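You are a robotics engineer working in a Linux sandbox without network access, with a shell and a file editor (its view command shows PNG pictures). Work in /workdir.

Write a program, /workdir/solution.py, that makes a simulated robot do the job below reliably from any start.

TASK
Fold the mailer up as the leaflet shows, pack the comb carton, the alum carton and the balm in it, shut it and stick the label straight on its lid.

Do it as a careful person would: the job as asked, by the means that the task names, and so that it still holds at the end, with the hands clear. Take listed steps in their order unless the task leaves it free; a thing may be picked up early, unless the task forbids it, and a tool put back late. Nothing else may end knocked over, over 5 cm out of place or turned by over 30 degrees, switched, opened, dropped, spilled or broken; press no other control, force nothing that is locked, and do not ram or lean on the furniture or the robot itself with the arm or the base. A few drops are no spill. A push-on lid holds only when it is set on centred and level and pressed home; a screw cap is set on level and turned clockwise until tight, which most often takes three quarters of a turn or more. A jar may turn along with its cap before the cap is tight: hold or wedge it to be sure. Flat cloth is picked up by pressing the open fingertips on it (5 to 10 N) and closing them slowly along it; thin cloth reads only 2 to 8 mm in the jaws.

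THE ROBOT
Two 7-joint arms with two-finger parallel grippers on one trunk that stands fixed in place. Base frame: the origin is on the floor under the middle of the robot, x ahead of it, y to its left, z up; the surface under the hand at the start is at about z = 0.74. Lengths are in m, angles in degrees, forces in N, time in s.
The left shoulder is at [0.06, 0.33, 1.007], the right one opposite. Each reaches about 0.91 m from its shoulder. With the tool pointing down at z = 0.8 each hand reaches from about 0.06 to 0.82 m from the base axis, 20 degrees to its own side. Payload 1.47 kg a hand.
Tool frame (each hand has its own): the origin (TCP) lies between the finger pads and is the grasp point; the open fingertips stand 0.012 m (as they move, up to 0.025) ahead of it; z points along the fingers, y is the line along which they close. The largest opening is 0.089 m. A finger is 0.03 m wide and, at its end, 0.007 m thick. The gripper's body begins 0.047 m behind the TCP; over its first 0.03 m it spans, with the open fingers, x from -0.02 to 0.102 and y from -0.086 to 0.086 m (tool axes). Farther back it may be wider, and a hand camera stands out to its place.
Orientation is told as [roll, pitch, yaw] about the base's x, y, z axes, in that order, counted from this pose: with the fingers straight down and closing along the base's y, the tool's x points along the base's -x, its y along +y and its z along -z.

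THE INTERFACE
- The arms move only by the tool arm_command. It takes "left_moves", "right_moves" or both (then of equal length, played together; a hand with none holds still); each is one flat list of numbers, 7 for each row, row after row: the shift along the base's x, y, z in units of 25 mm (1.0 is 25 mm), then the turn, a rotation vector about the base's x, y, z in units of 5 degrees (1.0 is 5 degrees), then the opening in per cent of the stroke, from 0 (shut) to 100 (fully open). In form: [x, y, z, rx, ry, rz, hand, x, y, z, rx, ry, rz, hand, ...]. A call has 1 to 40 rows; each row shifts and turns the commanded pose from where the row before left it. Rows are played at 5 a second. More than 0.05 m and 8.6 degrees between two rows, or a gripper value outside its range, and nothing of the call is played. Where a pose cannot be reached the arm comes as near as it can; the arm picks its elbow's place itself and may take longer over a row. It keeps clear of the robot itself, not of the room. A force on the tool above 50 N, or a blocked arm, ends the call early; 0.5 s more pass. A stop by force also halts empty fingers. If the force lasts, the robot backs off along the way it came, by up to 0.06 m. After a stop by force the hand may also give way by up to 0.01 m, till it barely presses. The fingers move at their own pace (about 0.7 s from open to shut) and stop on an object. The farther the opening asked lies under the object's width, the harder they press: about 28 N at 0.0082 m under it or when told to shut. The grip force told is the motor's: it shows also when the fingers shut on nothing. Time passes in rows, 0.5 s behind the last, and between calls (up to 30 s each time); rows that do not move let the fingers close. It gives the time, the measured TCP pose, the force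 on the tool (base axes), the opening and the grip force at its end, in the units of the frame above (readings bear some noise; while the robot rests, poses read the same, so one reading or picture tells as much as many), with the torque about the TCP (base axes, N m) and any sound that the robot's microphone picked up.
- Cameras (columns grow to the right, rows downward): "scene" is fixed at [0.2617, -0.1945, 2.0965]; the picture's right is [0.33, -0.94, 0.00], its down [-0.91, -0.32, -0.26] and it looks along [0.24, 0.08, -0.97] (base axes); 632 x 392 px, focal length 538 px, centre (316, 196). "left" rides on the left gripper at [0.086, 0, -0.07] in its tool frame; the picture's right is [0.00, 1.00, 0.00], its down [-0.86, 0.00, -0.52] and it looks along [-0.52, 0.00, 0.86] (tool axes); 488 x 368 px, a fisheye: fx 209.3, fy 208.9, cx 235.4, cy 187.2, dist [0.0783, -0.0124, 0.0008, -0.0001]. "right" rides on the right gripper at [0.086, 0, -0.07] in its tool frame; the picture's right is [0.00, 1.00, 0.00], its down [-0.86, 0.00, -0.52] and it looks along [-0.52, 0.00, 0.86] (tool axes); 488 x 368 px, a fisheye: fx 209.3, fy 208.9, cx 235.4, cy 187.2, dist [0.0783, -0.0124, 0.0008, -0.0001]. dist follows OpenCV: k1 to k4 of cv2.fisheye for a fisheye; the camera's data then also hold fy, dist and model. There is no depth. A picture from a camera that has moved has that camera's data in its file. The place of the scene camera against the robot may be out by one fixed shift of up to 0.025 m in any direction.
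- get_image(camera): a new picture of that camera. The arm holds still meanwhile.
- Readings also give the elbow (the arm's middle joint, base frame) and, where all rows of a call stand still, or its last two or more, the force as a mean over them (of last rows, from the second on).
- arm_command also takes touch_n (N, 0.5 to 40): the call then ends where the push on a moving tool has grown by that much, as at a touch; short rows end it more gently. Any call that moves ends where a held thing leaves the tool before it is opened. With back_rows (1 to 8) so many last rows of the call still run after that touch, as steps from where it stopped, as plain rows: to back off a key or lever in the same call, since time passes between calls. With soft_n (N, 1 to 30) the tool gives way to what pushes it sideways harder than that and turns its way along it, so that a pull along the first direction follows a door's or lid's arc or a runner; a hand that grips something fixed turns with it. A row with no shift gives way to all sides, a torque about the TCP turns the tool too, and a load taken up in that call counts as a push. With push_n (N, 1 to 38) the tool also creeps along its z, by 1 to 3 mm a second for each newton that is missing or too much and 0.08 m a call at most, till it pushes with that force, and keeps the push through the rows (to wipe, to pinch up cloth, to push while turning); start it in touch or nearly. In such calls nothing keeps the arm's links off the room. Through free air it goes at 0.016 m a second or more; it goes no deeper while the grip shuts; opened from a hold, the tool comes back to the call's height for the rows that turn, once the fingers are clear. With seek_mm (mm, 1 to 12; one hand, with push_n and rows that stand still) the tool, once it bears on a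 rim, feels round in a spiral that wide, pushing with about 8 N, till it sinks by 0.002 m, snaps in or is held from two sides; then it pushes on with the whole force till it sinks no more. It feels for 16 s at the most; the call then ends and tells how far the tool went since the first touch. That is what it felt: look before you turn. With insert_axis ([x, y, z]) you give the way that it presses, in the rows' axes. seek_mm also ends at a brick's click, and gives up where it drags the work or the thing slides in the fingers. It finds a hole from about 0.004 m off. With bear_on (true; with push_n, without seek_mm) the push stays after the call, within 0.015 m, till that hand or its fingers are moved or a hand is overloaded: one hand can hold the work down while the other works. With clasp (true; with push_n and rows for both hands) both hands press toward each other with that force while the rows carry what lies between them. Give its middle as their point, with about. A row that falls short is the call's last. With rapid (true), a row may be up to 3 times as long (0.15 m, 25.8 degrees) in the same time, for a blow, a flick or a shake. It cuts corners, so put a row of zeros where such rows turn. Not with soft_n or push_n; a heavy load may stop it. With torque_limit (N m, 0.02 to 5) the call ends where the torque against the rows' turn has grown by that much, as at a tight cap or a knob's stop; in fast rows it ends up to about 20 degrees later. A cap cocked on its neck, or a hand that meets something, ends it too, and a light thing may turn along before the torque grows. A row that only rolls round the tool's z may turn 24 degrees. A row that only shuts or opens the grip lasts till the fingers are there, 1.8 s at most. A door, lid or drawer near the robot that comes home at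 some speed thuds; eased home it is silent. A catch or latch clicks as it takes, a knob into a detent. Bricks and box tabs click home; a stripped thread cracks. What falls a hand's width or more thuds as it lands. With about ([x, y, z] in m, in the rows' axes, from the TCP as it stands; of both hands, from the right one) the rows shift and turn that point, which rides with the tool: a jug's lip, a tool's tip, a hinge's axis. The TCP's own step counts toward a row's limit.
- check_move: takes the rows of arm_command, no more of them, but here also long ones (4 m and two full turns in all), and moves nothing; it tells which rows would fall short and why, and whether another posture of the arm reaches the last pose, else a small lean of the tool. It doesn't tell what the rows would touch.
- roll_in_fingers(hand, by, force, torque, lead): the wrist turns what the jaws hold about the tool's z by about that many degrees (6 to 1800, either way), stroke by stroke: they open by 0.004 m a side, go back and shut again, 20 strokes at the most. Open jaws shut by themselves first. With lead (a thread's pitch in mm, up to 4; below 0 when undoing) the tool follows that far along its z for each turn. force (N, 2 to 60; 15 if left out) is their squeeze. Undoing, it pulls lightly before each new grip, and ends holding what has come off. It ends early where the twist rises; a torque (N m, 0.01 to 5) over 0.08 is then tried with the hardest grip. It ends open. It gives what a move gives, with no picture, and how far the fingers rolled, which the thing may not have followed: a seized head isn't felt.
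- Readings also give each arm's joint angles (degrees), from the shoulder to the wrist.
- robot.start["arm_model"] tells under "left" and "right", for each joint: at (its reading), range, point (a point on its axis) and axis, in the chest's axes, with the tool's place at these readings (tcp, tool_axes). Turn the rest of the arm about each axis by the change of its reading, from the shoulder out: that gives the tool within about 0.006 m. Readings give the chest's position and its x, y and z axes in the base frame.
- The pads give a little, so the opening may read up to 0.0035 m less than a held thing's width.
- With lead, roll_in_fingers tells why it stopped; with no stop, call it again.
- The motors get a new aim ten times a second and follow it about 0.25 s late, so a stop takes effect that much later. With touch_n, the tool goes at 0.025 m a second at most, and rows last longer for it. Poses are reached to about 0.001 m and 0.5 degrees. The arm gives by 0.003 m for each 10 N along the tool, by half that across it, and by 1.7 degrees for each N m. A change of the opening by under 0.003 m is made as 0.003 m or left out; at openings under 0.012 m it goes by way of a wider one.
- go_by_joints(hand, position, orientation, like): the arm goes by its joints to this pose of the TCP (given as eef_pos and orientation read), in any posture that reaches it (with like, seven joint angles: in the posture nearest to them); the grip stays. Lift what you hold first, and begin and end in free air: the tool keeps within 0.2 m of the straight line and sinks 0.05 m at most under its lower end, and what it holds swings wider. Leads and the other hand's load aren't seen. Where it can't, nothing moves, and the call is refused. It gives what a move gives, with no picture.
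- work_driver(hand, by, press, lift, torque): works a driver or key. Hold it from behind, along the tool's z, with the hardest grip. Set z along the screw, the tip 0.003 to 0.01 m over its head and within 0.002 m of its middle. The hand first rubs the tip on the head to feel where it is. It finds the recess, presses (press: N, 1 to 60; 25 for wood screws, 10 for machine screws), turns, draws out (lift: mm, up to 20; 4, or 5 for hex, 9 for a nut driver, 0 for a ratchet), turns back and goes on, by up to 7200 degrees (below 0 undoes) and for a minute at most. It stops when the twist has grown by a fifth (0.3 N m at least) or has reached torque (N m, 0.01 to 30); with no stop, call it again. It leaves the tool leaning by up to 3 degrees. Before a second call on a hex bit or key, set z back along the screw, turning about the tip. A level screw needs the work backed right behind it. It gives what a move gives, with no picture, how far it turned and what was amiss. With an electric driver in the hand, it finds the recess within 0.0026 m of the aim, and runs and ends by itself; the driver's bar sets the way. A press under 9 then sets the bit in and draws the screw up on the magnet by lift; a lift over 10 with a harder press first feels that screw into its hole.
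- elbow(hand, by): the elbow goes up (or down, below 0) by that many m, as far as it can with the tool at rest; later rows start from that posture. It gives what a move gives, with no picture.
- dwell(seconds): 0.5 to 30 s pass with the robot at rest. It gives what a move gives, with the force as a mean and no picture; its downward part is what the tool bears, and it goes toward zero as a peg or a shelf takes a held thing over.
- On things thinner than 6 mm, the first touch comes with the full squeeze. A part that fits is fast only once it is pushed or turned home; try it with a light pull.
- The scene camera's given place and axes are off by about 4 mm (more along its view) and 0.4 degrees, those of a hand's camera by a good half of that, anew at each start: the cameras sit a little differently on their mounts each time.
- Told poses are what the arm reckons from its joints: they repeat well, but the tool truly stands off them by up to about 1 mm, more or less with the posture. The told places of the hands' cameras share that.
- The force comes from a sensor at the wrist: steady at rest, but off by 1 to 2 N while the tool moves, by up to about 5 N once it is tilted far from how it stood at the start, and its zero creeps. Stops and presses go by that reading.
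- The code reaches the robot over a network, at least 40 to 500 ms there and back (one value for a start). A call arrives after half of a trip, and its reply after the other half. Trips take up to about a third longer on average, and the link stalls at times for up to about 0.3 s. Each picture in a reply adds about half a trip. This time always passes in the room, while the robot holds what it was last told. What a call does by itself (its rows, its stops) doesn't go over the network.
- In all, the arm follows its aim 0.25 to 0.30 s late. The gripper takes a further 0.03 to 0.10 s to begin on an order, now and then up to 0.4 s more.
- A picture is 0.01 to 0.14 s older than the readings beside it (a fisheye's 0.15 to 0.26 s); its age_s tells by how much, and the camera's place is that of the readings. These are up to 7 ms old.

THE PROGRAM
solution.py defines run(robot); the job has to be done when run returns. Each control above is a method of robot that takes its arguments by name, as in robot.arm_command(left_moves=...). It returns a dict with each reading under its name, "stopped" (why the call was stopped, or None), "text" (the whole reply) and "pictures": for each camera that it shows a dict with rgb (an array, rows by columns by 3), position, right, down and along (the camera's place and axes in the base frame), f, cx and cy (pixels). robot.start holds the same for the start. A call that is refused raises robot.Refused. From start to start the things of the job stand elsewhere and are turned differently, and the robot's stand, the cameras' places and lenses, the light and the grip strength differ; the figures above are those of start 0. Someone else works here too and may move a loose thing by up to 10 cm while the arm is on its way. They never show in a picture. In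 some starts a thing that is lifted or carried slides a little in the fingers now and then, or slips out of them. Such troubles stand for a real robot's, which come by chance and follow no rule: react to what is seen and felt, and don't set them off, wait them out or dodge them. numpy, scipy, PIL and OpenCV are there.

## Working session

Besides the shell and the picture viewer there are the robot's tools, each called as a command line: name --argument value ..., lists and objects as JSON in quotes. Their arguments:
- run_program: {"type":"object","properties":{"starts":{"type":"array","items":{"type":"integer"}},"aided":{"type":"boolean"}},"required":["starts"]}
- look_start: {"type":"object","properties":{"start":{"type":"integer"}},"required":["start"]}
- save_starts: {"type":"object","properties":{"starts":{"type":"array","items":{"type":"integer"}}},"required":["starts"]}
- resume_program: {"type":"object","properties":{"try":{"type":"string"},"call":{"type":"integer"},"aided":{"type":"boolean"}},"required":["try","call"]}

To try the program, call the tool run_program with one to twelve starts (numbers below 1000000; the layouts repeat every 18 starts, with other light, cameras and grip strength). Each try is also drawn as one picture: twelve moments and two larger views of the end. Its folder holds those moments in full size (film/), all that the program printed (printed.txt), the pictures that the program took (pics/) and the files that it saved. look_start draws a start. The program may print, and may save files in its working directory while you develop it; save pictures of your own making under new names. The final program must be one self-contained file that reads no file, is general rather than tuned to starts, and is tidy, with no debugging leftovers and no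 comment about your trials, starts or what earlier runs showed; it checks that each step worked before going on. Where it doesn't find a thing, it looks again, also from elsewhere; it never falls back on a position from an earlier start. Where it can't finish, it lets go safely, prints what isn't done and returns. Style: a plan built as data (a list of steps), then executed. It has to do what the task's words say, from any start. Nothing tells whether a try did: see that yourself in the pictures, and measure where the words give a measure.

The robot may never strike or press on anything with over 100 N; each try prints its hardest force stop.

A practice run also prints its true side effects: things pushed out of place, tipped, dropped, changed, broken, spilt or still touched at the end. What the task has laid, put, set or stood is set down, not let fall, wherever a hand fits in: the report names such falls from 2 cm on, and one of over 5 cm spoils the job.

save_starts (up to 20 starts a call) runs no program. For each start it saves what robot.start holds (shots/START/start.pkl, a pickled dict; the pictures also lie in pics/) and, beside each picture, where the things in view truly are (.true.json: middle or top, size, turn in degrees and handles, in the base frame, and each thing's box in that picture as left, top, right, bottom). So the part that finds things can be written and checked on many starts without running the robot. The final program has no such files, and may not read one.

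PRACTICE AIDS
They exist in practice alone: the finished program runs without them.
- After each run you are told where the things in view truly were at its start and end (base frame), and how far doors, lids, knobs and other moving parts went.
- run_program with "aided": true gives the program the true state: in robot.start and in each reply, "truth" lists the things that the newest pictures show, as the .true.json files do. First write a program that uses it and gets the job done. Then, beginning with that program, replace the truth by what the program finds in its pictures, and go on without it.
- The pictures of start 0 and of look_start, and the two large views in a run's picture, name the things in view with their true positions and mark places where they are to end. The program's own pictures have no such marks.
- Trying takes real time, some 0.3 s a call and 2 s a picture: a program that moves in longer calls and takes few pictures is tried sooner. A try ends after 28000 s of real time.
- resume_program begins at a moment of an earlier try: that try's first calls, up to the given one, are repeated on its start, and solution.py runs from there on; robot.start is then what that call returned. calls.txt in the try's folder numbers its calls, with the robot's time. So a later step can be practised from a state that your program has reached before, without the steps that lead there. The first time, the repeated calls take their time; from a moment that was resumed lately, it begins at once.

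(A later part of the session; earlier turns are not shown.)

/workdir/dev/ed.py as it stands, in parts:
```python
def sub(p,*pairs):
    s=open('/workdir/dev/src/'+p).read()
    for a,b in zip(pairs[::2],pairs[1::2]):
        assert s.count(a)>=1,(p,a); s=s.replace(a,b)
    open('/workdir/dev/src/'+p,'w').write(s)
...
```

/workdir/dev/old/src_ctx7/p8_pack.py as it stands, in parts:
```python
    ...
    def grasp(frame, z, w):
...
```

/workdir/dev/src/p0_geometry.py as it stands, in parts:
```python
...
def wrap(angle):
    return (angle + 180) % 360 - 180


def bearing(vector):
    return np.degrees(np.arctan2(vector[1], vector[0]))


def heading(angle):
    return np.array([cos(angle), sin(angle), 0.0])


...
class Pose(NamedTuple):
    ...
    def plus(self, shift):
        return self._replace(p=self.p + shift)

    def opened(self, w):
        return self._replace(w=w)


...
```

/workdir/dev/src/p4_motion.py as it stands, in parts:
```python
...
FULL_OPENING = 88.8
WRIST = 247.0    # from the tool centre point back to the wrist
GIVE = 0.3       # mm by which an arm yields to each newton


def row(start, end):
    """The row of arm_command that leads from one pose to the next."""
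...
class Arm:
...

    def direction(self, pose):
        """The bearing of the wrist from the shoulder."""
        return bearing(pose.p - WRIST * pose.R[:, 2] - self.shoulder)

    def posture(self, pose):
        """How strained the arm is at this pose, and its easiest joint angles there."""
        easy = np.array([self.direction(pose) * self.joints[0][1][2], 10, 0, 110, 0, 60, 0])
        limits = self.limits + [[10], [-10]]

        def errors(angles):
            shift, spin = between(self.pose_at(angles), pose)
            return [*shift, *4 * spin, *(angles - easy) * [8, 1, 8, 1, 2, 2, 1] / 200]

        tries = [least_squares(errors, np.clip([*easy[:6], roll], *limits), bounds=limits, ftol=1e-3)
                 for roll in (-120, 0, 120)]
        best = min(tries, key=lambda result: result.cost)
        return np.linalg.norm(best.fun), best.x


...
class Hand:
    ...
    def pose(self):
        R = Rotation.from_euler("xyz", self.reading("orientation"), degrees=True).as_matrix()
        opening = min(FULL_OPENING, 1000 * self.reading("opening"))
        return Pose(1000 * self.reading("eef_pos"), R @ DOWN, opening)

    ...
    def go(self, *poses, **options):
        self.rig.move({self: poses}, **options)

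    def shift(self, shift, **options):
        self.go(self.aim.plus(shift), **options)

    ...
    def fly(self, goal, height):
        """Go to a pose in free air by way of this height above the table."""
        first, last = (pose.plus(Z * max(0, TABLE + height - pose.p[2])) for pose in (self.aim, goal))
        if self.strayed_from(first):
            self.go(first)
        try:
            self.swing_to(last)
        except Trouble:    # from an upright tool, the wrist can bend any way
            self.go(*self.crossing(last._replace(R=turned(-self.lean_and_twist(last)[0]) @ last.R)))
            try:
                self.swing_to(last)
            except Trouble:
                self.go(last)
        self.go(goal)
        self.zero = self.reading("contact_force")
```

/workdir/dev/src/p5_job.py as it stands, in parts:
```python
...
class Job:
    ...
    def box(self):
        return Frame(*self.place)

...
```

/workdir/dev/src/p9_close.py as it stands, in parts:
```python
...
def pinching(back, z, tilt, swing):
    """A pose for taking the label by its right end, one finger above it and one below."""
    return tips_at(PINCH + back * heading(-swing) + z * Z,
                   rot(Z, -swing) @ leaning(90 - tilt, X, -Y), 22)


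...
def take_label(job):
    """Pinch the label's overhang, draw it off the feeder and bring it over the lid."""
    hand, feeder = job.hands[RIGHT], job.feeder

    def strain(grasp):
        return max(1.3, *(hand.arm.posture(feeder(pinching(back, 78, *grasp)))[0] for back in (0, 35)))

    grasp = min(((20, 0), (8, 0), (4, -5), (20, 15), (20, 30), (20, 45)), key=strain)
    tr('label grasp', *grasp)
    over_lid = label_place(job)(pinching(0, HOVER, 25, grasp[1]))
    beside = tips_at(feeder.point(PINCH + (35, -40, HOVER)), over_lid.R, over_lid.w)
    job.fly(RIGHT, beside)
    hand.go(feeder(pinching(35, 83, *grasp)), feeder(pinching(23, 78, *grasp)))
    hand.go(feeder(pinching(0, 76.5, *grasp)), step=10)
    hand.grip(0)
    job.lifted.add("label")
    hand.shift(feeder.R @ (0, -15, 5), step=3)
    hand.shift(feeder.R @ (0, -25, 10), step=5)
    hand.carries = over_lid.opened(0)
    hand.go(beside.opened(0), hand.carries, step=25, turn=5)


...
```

```bash
cd /workdir/dev && cat > s/e.py <<'EOF'
from ed import *
sub('src/p4_motion.py','''WRIST = 247.0    # from the tool centre point back to the wrist
GIVE = 0.3       # mm by which an arm yields to each newton
''','''WRIST = 247.0      # from the tool centre point back to the wrist
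FOLDED = 225.0     # the least distance of the wrist from the shoulder
ELBOW_MAX = 167    # and the elbow's angle a little short of it
GIVE = 0.3         # mm by which an arm yields to each newton
''')
sub('src/p4_motion.py','''    def direction(self, pose):
        """The bearing of the wrist from the shoulder."""
        return bearing(pose.p - WRIST * pose.R[:, 2] - self.shoulder)
''','''    def wrist(self, pose):
        """Where the wrist is, from the shoulder."""
        return pose.p - WRIST * pose.R[:, 2] - self.shoulder

    def direction(self, pose):
        return bearing(self.wrist(pose))

    def unfolded(self, pose):
        """The pose, moved outward if the arm cannot fold up that tightly."""
        level, height = np.linalg.norm(self.wrist(pose)[:2]), self.wrist(pose)[2]
        lacking = np.sqrt(max(0, FOLDED ** 2 - height ** 2)) - level
        return pose.plus(max(0, lacking) * heading(self.direction(pose)))
''')
sub('src/p4_motion.py','''        limits = self.limits + [[10], [-10]]
''','''        limits = self.limits + [[10], [-10]]
        limits[1, 3] = ELBOW_MAX
''')
sub('src/p4_motion.py','''            self.go(first)
''','''            self.go(self.arm.unfolded(first))
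''')
sub('src/p9_close.py','''((20, 0), (8, 0), (4, -5), (20, 15), (20, 30), (20, 45))''','''((20, 0), (8, 0), (4, -5), (0, -5), (20, 15), (20, 30), (20, 45))''')
sub('src/p9_close.py','''    hand.shift(feeder.R @ (0, -15, 5), step=3)
    hand.shift(feeder.R @ (0, -25, 10), step=5)
''','''    turn = np.clip(wrap(job.box.yaw - feeder.yaw), 0, 12)    # keeps the wrist off the shoulder
    for pull, step in ((15, 3), (40, 5)):
        drawn = pinching(0, 76.5 + 0.37 * pull, grasp[0], grasp[1] - turn * pull / 40)
        hand.go(feeder(drawn.plus(-pull * Y)).opened(0), step=step)
''')
EOF
cat ed.py; PYTHONPATH=. python s/e.py; grep -n "def pinching" -A6 src/p9_close.py
```

```text
def sub(p,*pairs):
    s=open('/workdir/dev/src/'+p).read()
    for a,b in zip(pairs[::2],pairs[1::2]):
        assert s.count(a)>=1,(p,a); s=s.replace(a,b)
    open('/workdir/dev/src/'+p,'w').write(s)
def cut(p,a,b,new):
    s=open('/workdir/dev/src/'+p).read(); i=s.index(a); j=s.index(b,i) if b else len(s)
    open('/workdir/dev/src/'+p,'w').write(s[:i]+new+s[j:])
110:def pinching(back, z, tilt, swing):
111-    """A pose for taking the label by its right end, one finger above it and one below."""
112-    return tips_at(PINCH + back * heading(-swing) + z * Z,
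113-                   rot(Z, -swing) @ leaning(90 - tilt, X, -Y), 22)
114-
115-
116-def label_place(job):Traceback (most recent call last):
  File "/workdir/dev/s/e.py", line 2, in <module>
    sub('src/p4_motion.py','''WRIST = 247.0    # from the tool centre point back to the wrist
    ~~~^^^^^^^^^^^^^^^^^^^^^^^^^^^^^^^^^^^^^^^^^^^^^^^^^^^^^^^^^^^^^^^^^^^^^^^^^^^^^^^^^^^^^^
    GIVE = 0.3       # mm by which an arm yields to each newton
    ^^^^^^^^^^^^^^^^^^^^^^^^^^^^^^^^^^^^^^^^^^^^^^^^^^^^^^^^^^^
    ...<3 lines>...
    GIVE = 0.3         # mm by which an arm yields to each newton
    ^^^^^^^^^^^^^^^^^^^^^^^^^^^^^^^^^^^^^^^^^^^^^^^^^^^^^^^^^^^^^
    ''')
    ^^^^
  File "/workdir/dev/ed.py", line 2, in sub
    s=open('/workdir/dev/src/'+p).read()
      ~~~~^^^^^^^^^^^^^^^^^^^^^^^
FileNotFoundError: [Errno 2] No such file or directory: '/workdir/dev/src/src/p4_motion.py'
```

View /workdir/runs/067_start44/film.png

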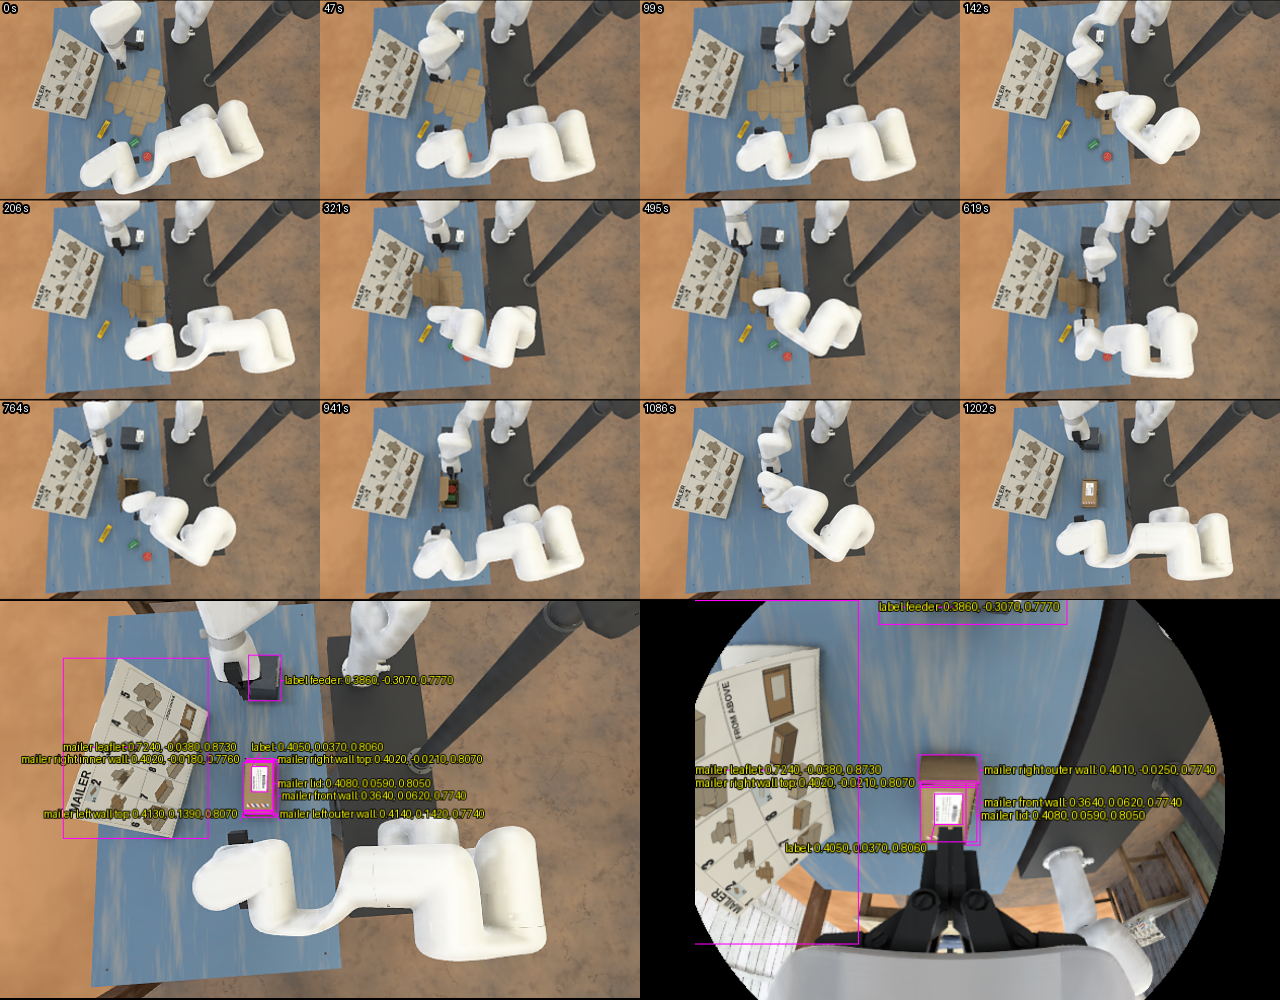

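```bash
cd /workdir/dev && sed -i "s#'src/p#'p#" s/e.py && PYTHONPATH=. python s/e.py && ./mk tries=3 && for r in 41 42 48 52; do echo "=== $r"; grep -n -B14 -A8 "^PRINT Trying" ../runs/067_start$r/log.txt | cut -c1-200 | grep -v "^[0-9]*-     [lr] "; done
```

```text
=== 41
69-  503 pinched 9.2 L[3,0,2] R[-3,0,-2] [495,96,-91] err [-0.1,0.3,-0.5] rfe=89/82 rbe=89/82 row=90/50 rwt=70/55 riw=110/50
70-   heard click at 508
71-  508 pushed  L[2,2,0] R[3,-7,19] [495,96,-91] err [-1.1,-0.7,-0.5] row=90/50 rwt=80/55 riw=100/50
72-  521 <13 roll_side @475 [495,96,-91] err [0.1,-1.6,-0.3] rwt=85/86 riw=95/94
73-  536 look 192/0 [495,96,-91] err [-0.5,-1.9,-0.2]
74-  536 <14 stand_back_wall @521 [495,96,-91] err [-0.5,-1.9,-0.2]
75-  542 look 150/0 [494,97,-91] err [-1.0,-0.6,-0.3] bw=90/89
76-  566 look 52/0 [495,99,-91] err [-0.7,0.7,-0.5]
77-  573 inbox comb carton 0.64 R[1,1,14] [495,99,-91] err [-0.7,-0.3,-0.5]
78-  573 <15 pack @536 [495,99,-91] err [-0.7,-0.3,-0.5]
79-  NEED 593 the fingers missed the alum carton < run:1935 carry_out:1814 pack:1522 pick_up:1454
82-     []
83:PRINT Trying to pack the alum carton: the fingers missed the alum carton.
84-  600 look 210/0 [497,97,-92] err [-0.5,-1.7,0.1]
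85-  620 look 138/0 [497,97,-92] err [-0.1,-2.0,0.1]
86-  627 inbox alum carton 0.74  [497,97,-92] err [-0.1,-2.0,0.1]
87-  627 <16 pack @573 [497,97,-92] err [-0.1,-2.0,0.1]
88-  642 look 137/0 [497,97,-92] err [0.0,-2.2,0.0]
89-  649 inbox balm 0.7  [497,97,-92] err [0.0,-2.2,0.0]
90-  649 <17 pack @627 [497,97,-92] err [0.0,-2.2,0.0]
91-  678 look 132/0 [497,99,-92] err [-0.6,0.0,-0.3] tf=63/63
=== 42
40-  194 look 235/0 [364,5,-88] err [-1.6,-2.1,0.3]
41-  194 steered [185.4,1.7,0.6] R[-1,-2,5] [364,5,-88] err [-1.6,-2.1,0.3]
42-  steer 1 -1 to [450,20,-90] via [405,11,-89] got [364,5,-88]
43-   stop 211 stopped in row 1 (left hand): the force on the tool changed by as much as was asked; the c
44-  aside balm [420,294]
45-   stop 227 stopped in row 3 (right hand): the held thing left the tool; the commanded pose is now the
46-   stop 230 stopped in row 4 (right hand): the held thing left the tool; the commanded pose is now the
47-   stop 231 stopped in row 3 (right hand): the force on the tool changed by as much as was asked; the 
48-  234 look 252/1 [374,11,-83] err [-0.9,-1.8,-0.1]
49-  234 steered [187.2,1.1,1.8] R[1,0,4] [374,11,-83] err [-0.9,-1.8,-0.1] bw=62/62
50-  steer 1 -1 to [450,20,-90] via [407,13,-89] got [374,11,-83]
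51-   stop 251 stopped in row 4 (right hand): the force on the tool changed by as much as was asked; the 
52-  254 steered [186.3,0.8,0.6] R[2,0,3] [381,13,-84] err [-0.9,-0.5,0.2]
53-  steer 1 1 to [450,20,-90] via [412,16,-87] got [381,13,-84]
54:PRINT Trying to make room for the front wall: the mailer does not follow the fingers.
55-   stop 277 stopped in row 9 (right hand): the force on the tool changed by as much as was asked; the 
56-  280 steered [186.7,0.9,0.4]  [410,16,-87] err [-1.1,1.1,0.3]
57-  steer 1 1 to [450,20,-90] via [416,16,-87] got [410,16,-87]
58-  300 steered [186.4,-0.2,0.4] R[0,-2,3] [443,21,-88] err [-0.5,-0.4,0.1]
59-  304 steered [187.0,-0.1,0.4] R[-1,1,2] [449,21,-89] err [-0.3,0.6,-0.3]
60-  steer 1 1 to [450,20,-90] via [430,18,-88] got [449,21,-89]
61-  309 <4 bring_to @129 [449,20,-89] err [-0.2,-0.0,-0.4]
62-   323 PK tipped bw=61 l=0 tf=1 off [-1,2,0] tilt11
=== 48
61-  394 look 131/1 [470,82,-91] err [1.0,1.6,0.0] lbe=75/80
62-  394 <10 fold_back_ear @361 [470,82,-91] err [1.0,1.6,0.0]
63-   stop 395 stopped in row 1 (right hand): the held thing left the tool; the commanded pose is now the
64-  412 look 112/0 [472,80,-91] err [1.1,1.6,0.4] fw=89/89
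65-  418 look 129/0 [472,80,-91] err [0.9,2.0,0.1]
66-  424 look 110/0 [472,79,-91] err [0.9,1.8,0.2] lfe=82/80
67-  424 <11 fold_front_ear @394 [472,79,-91] err [0.9,1.8,0.2] bw=59/59
68-   stop 430 stopped in row 4 (right hand): the held thing left the tool; the commanded pose is now the
69-  438 pinched 2.8 L[1,0,-5] R[0,-1,6] [472,79,-91] err [-0.1,-1.2,0.2] lfe=90/80 low=1/50 lwt=-0/55 liw=0/50 rfe=77/82
70-  438 pushed  L[1,0,-5] R[0,-1,6] [472,79,-91] err [-0.1,-1.2,0.2] low=1/50 lwt=-0/55 liw=0/50
71-  NEED 439 the side wall did not roll together < run:1935 carry_out:1814 roll_side:1382 seat_tab:1366
74-     []
75:PRINT Trying to roll and lock the left side: the side wall did not roll together.
76-  451 look 244/2 [473,79,-90] err [-0.1,0.9,0.8] lfe=82/80 lwt=-0/55 liw=0/50
77-  456 look 192/7 [474,80,-90] err [0.6,1.8,0.7] fw=72/73
78-  465 look 155/2 [476,79,-90] err [0.7,1.7,0.8] fw=90/90
79-  476 pinched 9.6 L[3,-1,-2] R[-3,0,3] [476,79,-90] err [0.7,-0.3,-0.2] lfe=89/80 lbe=89/80 low=90/50 lwt=70/55 liw=110/50
80-   heard click at 480
81-  480 pushed  L[-1,-8,18] R[-3,1,2] [476,79,-90] err [-0.3,0.7,0.8] low=90/50 lwt=80/55 liw=100/50
82-  492 <12 roll_side @424 [476,78,-90] err [1.2,1.3,0.8] lwt=85/86 liw=95/94
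83-  522 pinched 9.299999999999999 L[0,0,5] R[1,1,-2] [479,77,-90] err [1.6,1.1,0.6] rfe=89/82 rbe=89/80 row=90/50 rwt=71/55 riw=109/50
=== 52
46-  280 <8 fold_back_ear @252 [463,120,-91] err [-1.5,-0.2,0.2] bw=58/58
47-   stop 281 stopped in row 1 (left hand): the held thing left the tool; the commanded pose is now the 
48-  298 look 133/0 [464,121,-91] err [-0.8,-0.5,0.0] fw=90/90
49-  310 look 127/0 [463,122,-91] err [-0.6,-0.6,-0.4] rfe=82/82
50-  310 <9 fold_front_ear @280 [463,122,-91] err [-0.6,-0.6,-0.4]
51-  321 look 267/2 [464,123,-92] err [-0.7,0.0,-0.2] fw=72/73
52-  343 look 125/2 [466,124,-92] err [-0.5,-0.5,-0.3] lbe=76/82
53-  343 <10 fold_back_ear @310 [466,124,-92] err [-0.5,-0.5,-0.3]
54-   stop 344 stopped in row 1 (right hand): the held thing left the tool; the commanded pose is now the
55-  361 look 141/0 [465,121,-93] err [-0.1,-0.3,-0.7] fw=89/90
56-  NEED 373 the ear sprang back < run:1935 carry_out:1814 fold_front_ear:1300 sweep_ear:1274
59-     ['taken']
60:PRINT Trying to turn the left front ear in: the ear sprang back.
61-  390 look 288/0 [466,118,-92] err [-1.2,-0.8,0.0] fw=72/72
62-  401 look 231/0 [465,117,-92] err [-0.9,0.1,-0.2] fw=90/90
63-  412 look 141/0 [466,118,-92] err [-0.1,0.6,-0.3] lfe=84/82
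64-  412 <11 fold_front_ear @343 [466,118,-92] err [-0.1,0.6,-0.3] bw=61/61
65-  426 pinched 9.299999999999999 L[3,1,-3] R[-2,-1,4] [466,118,-92] err [-0.1,-2.4,-0.3] lfe=89/82 lbe=89/82 low=90/50 lwt=70/55 liw=110/50
66-   heard click at 431
67-  431 pushed  L[-2,-8,24] R[-2,1,2] [466,118,-92] err [-0.1,-0.4,-0.3] low=90/50 lwt=81/55 liw=99/50
68-  443 <12 roll_side @412 [465,117,-92] err [-1.4,-0.0,-0.2] lwt=84/86 liw=95/94
69-  453 look 258/0 [465,115,-93] err [0.1,-1.9,-0.5]
70-  460 look 210/0 [465,114,-93] err [0.0,-2.8,-0.6]
71-  471 pinched 9.299999999999999 L[4,0,3] R[-4,-1,-2] [465,114,-93] err [0.0,0.2,0.4] rfe=89/82 rbe=89/80 row=90/50 rwt=71/55 riw=109/50
72-   heard click at 477
73-  477 pushed  L[2,2,2] R[6,-9,26] [465,114,-93] err [-1.0,-0.8,-0.6] row=90/50 rwt=81/55 riw=99/50
74-  489 look 171/0 [465,114,-93] err [0.2,-2.2,-0.5]
75-  489 <13 roll_side @443 [465,114,-93] err [0.2,-2.2,-0.5] rwt=83/86 riw=96/94
76-  504 <14 stand_back_wall @489 [465,115,-92] err [0.2,-0.7,-0.3]
77-  510 look 161/0 [465,116,-92] err [-0.1,-0.2,-0.4] bw=90/90
78-  535 look 48/6 [465,116,-93] err [-0.9,-0.6,-0.6]
79:PRINT Trying to pack the comb carton: the mailer does not look as expected.
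80-  585 look 48/2 [466,115,-94] err [-0.6,0.1,-0.5]
81-   stop 588 stopped in row 1 (left hand): the force on the tool changed by as much as was asked; the c
82-  593 inbox comb carton 0.61 R[0,1,17] [466,115,-94] err [-1.6,-1.9,0.5]
83-  593 <15 pack @504 [466,115,-94] err [-1.6,-1.9,0.5]
84-  614 look 148/0 [467,113,-96] err [-0.2,-1.7,-0.5]
85-  621 inbox alum carton 0.66  [467,113,-96] err [-0.2,-1.7,-0.5]
86-  621 <16 pack @593 [467,113,-96] err [-0.2,-1.7,-0.5]
87-  636 look 141/0 [467,113,-96] err [-0.2,-2.3,-0.5]
```

```bash
cd /workdir/dev && cat src/p7_fold.py src/p8_pack.py
```

```text
# ---------------------------------------------------------------- folding the tray
#
# Card springs back by almost half of its fold, so each panel is bent well past upright.

def trace(job, hand, pose_at, angles, **options):
    """Take a hand through the poses, given in the mailer's frame, for these fold angles."""
    box = job.box
    hand.go(*(box(pose_at(angle)) for angle in angles), **options)


def start_back_wall(job):
    """Bend the lid up a little by the friction of a pad against the cut edge of its wing."""
    hand, crease = job.hands[RIGHT], Crease((0, FLOOR_V, CARD / 2), Y)
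    spot, out = np.array([90, 180.6, 0]), heading(70.3)
    R = leaning(5, out, np.cross(out, Z))    # the other finger stays above the card
    pad = (0, 35 * np.sign(R[:, 1] @ out), 0)
    beside = tips_at(spot + 8 * out + 2 * Z, R, 70, pad)
    if job.mailer.get("back", 0) > 9:
        return
    job.press_down(LEFT, -25, -2, 0, 25)
    job.fly(RIGHT, job.box(beside.plus(45 * Z)))
    job.look()
    box, angles = job.box, (0, 10, 25, 42, 60)
    hand.go(box(beside))
    hand.push(6, -Z)
    for _ in range(4):
        hand.push(10, box.R @ -out)
        if hand.force @ box.R @ out > 7.5 and (box.local(hand.tips(pad)) - spot) @ out < 2:
            break
    for a, b in zip(angles, angles[1:]):
        rise = box.R @ (crease.swing(b, spot) - crease.swing(a, spot))
        hand.push(5, box.R @ rot(crease.axis, (a + b) / 2) @ -out, hand.aim.plus(rise), step=4)
        pk('lift')
    hand.ease_off(box.R @ (35 * out - 5 * Z))
    hand.shift(30 * Z)
    job.look("back")
    need(job.mailer["back"] > 9, "the back wall stayed flat")


def fold_back_wall(job):
    """Raise the lid by its flap, then push near its foot, so that its own crease is spared."""
    hand, crease = job.hands[RIGHT], Crease((0, FLOOR_V, CARD / 2), Y)

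    def behind_lid(angle):
        R = rot(X, -ramp(angle, (36, 0), (60, 46), (108, 0))) @ leaning(38, X, Y)
        spot = crease.at(angle, ramp(angle, (60, 168), (76, 88)), ramp(angle, (0, 30), (40, 26), (58, 1.5)))
        return tips_at(spot + ramp(angle, (60, 50), (76, 22)) * X, R, 0,
                       (-15, ramp(angle, (95, -7), (115, 7)), 0))

    first = np.clip(job.mailer["back"] - 6, 14, 30)
    job.fly(RIGHT, job.box(behind_lid(first).plus(42 * X)))
    if job.mailer["back"] < 32:
        if job.hands[LEFT].holds is None:
            job.press_down(LEFT, -25, -2, 0, 25)
        trace(job, hand, behind_lid, span(first, 60))
        pk('60')
        trace(job, hand, behind_lid, [*span(60, 76), 76])
        pk('76')
        trace(job, hand, behind_lid, [*span(76, 30, 10)])
        job.expect({"back": 37})
    job.press_down(LEFT, -190, 0, 64, 28)
    job.look()
    trace(job, hand, behind_lid, [*span(30, 143), 143])
    pk('143')
    trace(job, hand, behind_lid, [*span(143, 55, 10)])
    hand.shift(job.box.R @ (65, 0, 20))
    job.expect({"back": 64})
    job.stand_off(RIGHT)
    job.look("back")
    need(job.mailer["back"] > 55, "the back wall sprang back")


def start_front_wall(job):
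    """Tip the mailer back by its lid, get a finger under the front wall and scoop that up."""
    hand, holder = job.hands[RIGHT], job.hands[LEFT]
    front, back = Crease((32, -FLOOR_V, CARD / 2), -Y), Crease((-30, FLOOR_V, CARD / 2), Y)

    def scooping(spot, w=26):
        return tips_at(spot, leaning(ramp(spot[2], (30, 45), (55, 32)), -Y, X), w, (0, w / 2, 0))

    def on_lid(angle):
        R = leaning(12, -X, -X)
        return tips_at(back.at(angle, 185, -CARD / 2), R, 0, leading_corner(R, 0, -back.inward(angle)))

    if job.mailer.get("front", 0) > 30:
        return
    job.stand_off(*SIDES)
    job.look("back", "front")
    upright = job.mailer["back"]
    job.fly(RIGHT, job.box(scooping((32, -124, 7), 50)))
    job.fly(LEFT, job.box(on_lid(upright + 8)))
    trace(job, holder, on_lid, span(upright + 8, upright - 12, 2))
    pk('tipped')
    hand.go(job.box(scooping((32, -88, 7), 50)), step=8)
    trace(job, holder, on_lid, span(upright - 12, upright + 8, 2))
    job.press_down(LEFT, -35, 8, 0, 25, look=False)
    job.expect({"front": 15})
    job.look("front")
    need(job.mailer["front"] > 8, "the finger did not get under the front wall")
    trace(job, hand, lambda angle: scooping(front.at(angle, ramp(angle, (20, 47), (60, 57)))),
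          [*span(15, 105, 10), 105, *span(105, 60, 15)])
    hand.shift(job.box.R @ (0, -65, 0))
    job.expect({"front": 42})
    job.stand_off(RIGHT)
    job.look("front")
    need(job.mailer["front"] > 30, "the front wall stayed flat")


def fold_front_wall(job):
    hand, crease = job.hands[RIGHT], Crease((32, -FLOOR_V, CARD / 2), -Y)

    def shoving(angle):
        lean = ramp(angle, (30, 52), (45, 50), (90, 22), (140, 8))
        R = tool((-0.1, -sin(lean), cos(lean)), -X)
        return tips_at(crease.at(angle, 57.5), R, 0, leading_corner(R, 0, crease.inward(angle)))

    job.press_down(LEFT, -168, 0, 64, 27)
    job.fly(RIGHT, job.box(shoving(30).plus((0, -30, 10))))
    job.look()
    trace(job, hand, shoving, [*span(30, 155), 155, *span(155, 70, 10)])
    hand.shift(job.box.R @ (0, -15, 70))
    job.expect({"front": 72})
    job.stand_off(RIGHT)
    job.look("front")
    need(job.mailer["front"] > 62, "the front wall sprang back")


def sweep_ear(job, s, ear, behind_ear, away, last):
    """Turn an ear in with the flat of the shut fingers, coming from its outer face."""
    hand = job.hands[s]
    job.fly(s, job.box(behind_ear(-25).plus((s * 54, away, 50))))
    job.look()
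    hand.go(job.box(behind_ear(-25).plus((s * 4, away, 0))))
    trace(job, hand, behind_ear, [*span(-25, last, 10), last, *span(last, last / 2, 15)])
    hand.shift(job.box.R @ (s * 40, 0, 60))
    job.expect({ear: 82})
    job.look(ear)
    need(job.mailer[ear] > 58, "the ear sprang back")


def fold_back_ear(job, s):
    wall = Crease((s * 80, FLOOR_V, CARD / 2), Y)

    def behind_ear(angle):
        lean = ramp(angle, (0, job.mailer["back"] - 2), (30, 63))
        height = ramp(angle, (-20, 34), (30, 26), (90, 17), (140, 16), (170, 17))
        crease = Crease(wall.at(lean, height, 0), s * X, wall.inward(lean))
        return blade(slanted(s, 38, ramp(angle, (40, 0), (90, 12)), -s * X),
                     crease.at(angle, ramp(angle, (90, 29), (150, 25))), crease.inward(angle))

    job.stand_off(s)
    job.press_down(-s, -s * 35, 6, 36, 20)    # the spread knuckles keep both walls from following
    job.look("back", "front")
    sweep_ear(job, s, ("back ear", s), behind_ear, 10, 160)


def fold_front_ear(job, s):
    crease = Crease((s * 80, -FLOOR_V, 27), s * X, Y)

    def behind_ear(angle):
        return blade(slanted(s, 35, 0, -s * X), crease.at(angle, 29), crease.inward(angle))

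    job.grip_front_wall(-s, 52)
    sweep_ear(job, s, ("front ear", s), behind_ear, -10, 172)


def rolling(s, angle):
    """The hand's pose while the inner wall points at this angle: 0 flat, 90 up, 270 home."""
    lean = ramp(angle, (120, 40), (180, 20), (215, 10), (240, 0))
    R = rot(Y, s * lean) @ tool((0, -ramp(angle, (60, 0), (140, 0.2)), 1), Y)
    outer = np.sign(R[0, 1]) * s
    if angle <= 90:
        slack = max(0, 35 * np.tan(np.radians(40 - angle)))
        spot = Crease((s * 83.2, -15, CARD / 2), s * X).at(angle, 100, CARD / 2 + slack)
        return tips_at(spot, R, 0, (0, -7 * outer, 0))
    spot = Crease((s * 79.7, -15, 67), s * X).at(angle, ramp(angle, (90, 34.5), (150, 47)), 5)
    w = ramp(angle, (90, 0), (140, 48))
    if angle >= 180:
        w = (ramp(angle, (225, 84.7), (245, 88)) - s * spot[0]) / cos(lean)
    spot += Z * ramp(angle, (245, 0), (262, 5))
    spot -= R[:, 2] * ramp(angle, (60, 0), (140, 3))
    return tips_at(spot, R, w, (0, -outer * (w / 2 + ramp(angle, (150, 7), (170, 0))), 0))


def raise_side(job, s):
    """Get a finger under a flat side, while the other hand tilts the mailer, and raise it."""
    hand, holder = job.hands[s], job.hands[-s]
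    pivot, tilt, first = (85, 22, 52) if job.mailer.get(("outer", -s), 0) > 45 else (218, 11, 35)
    edge, R, level = Crease((-s * pivot, 0, 0), s * X), rolling(s, 0).R, holder.aim
    end = edge.swing(tilt, np.array([s * 219, -15, 0]))

    def under(out, up):
        return job.box(tips_at(end + (s * out, 0, up), R, 0, (0, -7 * s * np.sign(R[0, 1]), 0)))

    job.fly(s, under(40, 10))
    trace(job, holder, lambda angle: edge.carry(angle, job.box.relative(level)), span(0, tilt))
    hand.go(under(20, -40), under(-12, -42))
    job.rig.move({hand: [job.box(rolling(s, first))], holder: [level]}, step=8)
    job.expect({("outer", s): 50})
    for a, b in ((first, 140), (140, 185)):
        trace(job, hand, lambda angle: rolling(s, angle), [*span(a, b, 8), b])


def catch_side(job, s):
    """Take a side that has sprung back half way between the fingers, and raise it."""
    hand, crease = job.hands[s], Crease((s * 83.2, 0, CARD / 2), s * X)
    first = job.mailer["outer", s] - 96
    pose = job.box(crease.carry(first, rolling(s, 175)))
    job.fly(s, pose.plus(-50 * pose.R[:, 2]))
    trace(job, hand, lambda angle: crease.carry(angle, rolling(s, 175)), span(first, 0))


def seat_tab(job, s):
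    """Pinch a rolled side wall together and push it down, until its tab clicks into the floor."""
    hand = job.hands[s]
    for _ in range(4):    # the tab drags on the floor; rising fingers help it along
        hand.grip(0)
        hand.shift(4 * Z, step=1)
        pinched = hand.pose.w
        tr('pinched', pinched)
        if pinched < 12:
            break
        hand.grip(pinched + 4)
        hand.shift(-9 * Z, step=3)
    for _ in range(9 if 8 < pinched < 12 else 0):
        if job.rig.clicks == job.clicks[s] and hand.force[2] < 32:
            hand.shift(-3 * Z, step=1.5)
    tr('pushed')
    hand.go(*[hand.pose.opened(30)] * 2, hand.pose.opened(30).plus(60 * Z))
    need(8 < pinched < 12, "the side wall did not roll together")
    hand.go(*(job.box(tips_at((s * 80, -10, z), tool((0, -0.1, 1), Y))) for z in (85, 85, 70)))
    hand.bear(12)
    hand.shift(40 * Z)


def roll_side(job, s):
    """Raise a side wall over the ears, roll its inner half down and lock its tab."""
    hand = job.hands[s]
    if job.rig.clicks == job.clicks.setdefault(s, job.rig.clicks):
        job.stand_off(s)
        job.grip_front_wall(-s, 38 if job.mailer.get(("outer", -s), 0) > 45 else 52)
        (catch_side if job.mailer.get(("outer", s), 0) > 28 else raise_side)(job, s)
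        job.expect({("top", s): 55, ("inner", s): 50})
        for a, b, step in ((185, 245, 8), (245, 268, 3)):
            trace(job, hand, lambda angle: rolling(s, angle), [*span(a, b, step), b])
        seat_tab(job, s)
    need(job.rig.clicks > job.clicks[s], "the tab did not click home")
    job.expect({("outer", s): 89.5, ("top", s): 86, ("inner", s): 94, ("front ear", s): 89,
                ("back ear", s): 89, "front": 90})
    job.stand_off(s)
    job.look()


def stand_back_wall(job):
    hand, crease = job.hands[RIGHT], Crease((50, FLOOR_V, CARD / 2), Y)

    def behind_lid(angle):
        spot = crease.at(angle, 170, CARD / 2 + 25 * cos(angle))
        return tips_at(spot, slanted(RIGHT, 38, 0, Y), 0, (-15, 0, 0))

    job.stand_off(RIGHT)
    job.grip_front_wall(LEFT, 38)
    first = job.mailer["back"] - 6
    job.fly(RIGHT, job.box(behind_lid(first).plus(70 * X)))
    trace(job, hand, behind_lid, [*span(first, 96), 96, *span(96, 70)])
    hand.shift(job.box.R @ (90, 0, 0))
    job.expect({"back": 90})
    job.stand_off(*SIDES)
    job.look("back")
    need(job.mailer["back"] > 85, "the back wall sprang back")


# ---------------------------------------------------------------- packing

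CARRY_HEIGHT = 42.0    # of the fingertips, for a good on its way over the table


def best_grasp(job, good, leans):
    """The left hand's best pose for taking a good by its long sides, and the room that it lacks.

    A positive lean takes the wrist toward the side that the camera is on.
    """
    hand, frame, options = job.hands[LEFT], job.goods[good], []
    things = np.vstack([MAILER.points(job.mailer),
                        *(other.top(job.goods[other]) for other in job.goods if other != good)])
    things = np.vstack([things[things[:, 2] > TABLE + 5], [0, 0, 0]])
    for lean in leans:
        for angle in range(0, 360, 30) if good == BALM else (frame.yaw, frame.yaw + 180):
            pose = tips_at(frame.origin + max(8, 4 + 15 * sin(abs(lean))) * Z,
                           leaning(lean, heading(angle), heading(angle)), good.width + 18)
            body = pose.p + np.array([(112, 0, -60), (0, 70, -60), (0, -70, -60)]) @ pose.R.T
            lack = max(0, -clearance(pose, things))
            cost = (2 * lack + hand.arm.posture(pose)[0] + np.linalg.norm(between(hand.aim, pose)[1]) / 100
                    + max(0, 10 - job.room.grid.at(job.room.clear, body).min()) / 2)
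            options.append((cost, pose, lack))
    return min(options, key=lambda option: option[0])[1:]


def pick_up(job, good, leans):
    hand = job.hands[LEFT]
    grasp, lack = best_grasp(job, good, leans)
    for _ in range(5):
        job.fly(LEFT, grasp.plus(62 * Z))
        job.photograph(LEFT)
        if good not in job.sight_goods():
            job.goods[good] = seek(job, good)
        grasp, lack = best_grasp(job, good, leans)
        if not hand.strayed_from(grasp.plus(62 * Z), 20, 15):
            break
    else:
        raise Trouble(f"the {good.name} does not lie still")
    need(lack < 6, f"there is no room for the fingers beside the {good.name}")
    hand.go(grasp.plus(40 * Z), grasp.plus(15 * Z))
    hand.go(grasp, touch_n=10)
    need(not hand.strayed_from(grasp, 4), f"the fingers did not get down beside the {good.name}")
    hand.go(grasp.opened(good.width + 2).plus(Z))
    hand.grip(0)
    need(abs(hand.pose.w - good.width + 1.5) < 4, f"the fingers missed the {good.name}")
    hand.carries = hand.aim
    hand.shift((CARRY_HEIGHT - GOOD_HEIGHT / 2) * Z)


def set_down(hand, pose):
    """Lower a good to the pose, or until it stands on something, and let go of it."""
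    hand.go(pose.plus(20 * Z), step=18)
    hand.go(pose, touch_n=8)
    need(hand.pose.w > 10, "the load slipped from the fingers")
    hand.carries = None
    hand.grip(hand.pose.w + 7)


def seek(job, good):
    """Look for a good from several places above the table."""
    for x, y, twist in ((460, 330, 0), (430, 300, -110), (560, 150, 60), (400, 430, 90)):
        job.fly(LEFT, tips_at((x, y, TABLE + 250), tool(Z, heading(twist))))
        frame = find_good(good, job.photograph(), job.room)
        if frame:
            return frame
    raise Trouble(f"the {good.name} is nowhere to be seen")


def set_aside(job, good, aside):
    """Move a good to the nearest free spot that lies some way `aside`, as that map tells."""
    hand, room, xy = job.hands[LEFT], job.room, job.room.grid.xy
    pick_up(job, good, (10, -25))
    start = job.goods[good].origin[:2]
    margin = np.min([aside - 20, room.clear - 110, room.inside - 25] + [
        np.linalg.norm(xy - frame.origin[:2], axis=2) - other.length / 2 - 35
        for other, frame in job.goods.items() if other != good], 0) - good.length / 2
    reach = np.linalg.norm(xy - hand.arm.shoulder[:2], axis=2)
    cost = (np.linalg.norm(xy - start, axis=2)
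            + 20 * ((-margin).clip(0) + (abs(reach - 440) - 130).clip(0)))
    shift = np.array([*(xy.reshape(-1, 2)[cost.argmin()] - start), 0])
    hand.shift(shift, step=25)
    set_down(hand, hand.carries.plus(shift - Z))
    job.goods[good] = Frame(*(start + shift[:2]), job.goods[good].yaw)
    hand.shift(70 * Z)


def lies_in_box(job, good):
    """Whether the latest pictures show the good's colour within the box."""
    spots = job.box.point([[(u, v, 25) for u in range(-70, 71, 2)] for v in range(-38, 39, 2)])
    area = 4 * max(view.sample(good.colour, view.project(spots)).sum() for view in job.views)
    tr('inbox', good.name, round(area / good.length / good.width, 2))
    return area > 0.15 * good.length * good.width


def pack(job, good):
    """Set a good down in the box: the comb on its floor, the others on the comb."""
    hand, lengthwise = job.hands[LEFT], good == COMB
    lean, (u, v, z) = 0 if lengthwise else 15, good.place
    R, lane = (tool(Z, heading(177)), -30) if lengthwise else (leaning(lean, -Y, -Y), -15)

    def at(*point):
        return job.box(tips_at(point, R, good.width)).opened(0)

    if good.name in job.lifted and good not in job.sight_goods() and lies_in_box(job, good):
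        del job.goods[good]
        return
    if best_grasp(job, good, [lean])[1] > 3:
        set_aside(job, good, job.room.grid.distance_from([at_places(job.place, FOR_THE_REST.room)]))
    if lengthwise:
        job.press_wall(RIGHT, "side")    # the knuckles will lean on the lid and turn the box a little
    else:
        job.stand_off(RIGHT)
    pick_up(job, good, [lean])
    job.lifted.add(good.name)
    hand.shift(job.box.R @ (min(0, -260 - job.box.local(hand.aim.p)[0]), 0, 0))
    hand.go(*hand.crossing(at(-260, lane, CARRY_HEIGHT)), at(-250, lane, 60))
    job.look()
    way_in = [at(-170, lane, 90), at(u, lane, 90), at(u, v + 4, 84), at(u, v + 4, 52)]
    hand.go(*way_in, step=18)
    set_down(hand, at(u, v, z))
    hand.go(*(pose.opened(hand.aim.w) for pose in way_in[:0:-1]), step=20)
    job.photograph(LEFT)
    need(lies_in_box(job, good), f"the {good.name} is not in the box")
    del job.goods[good]
```

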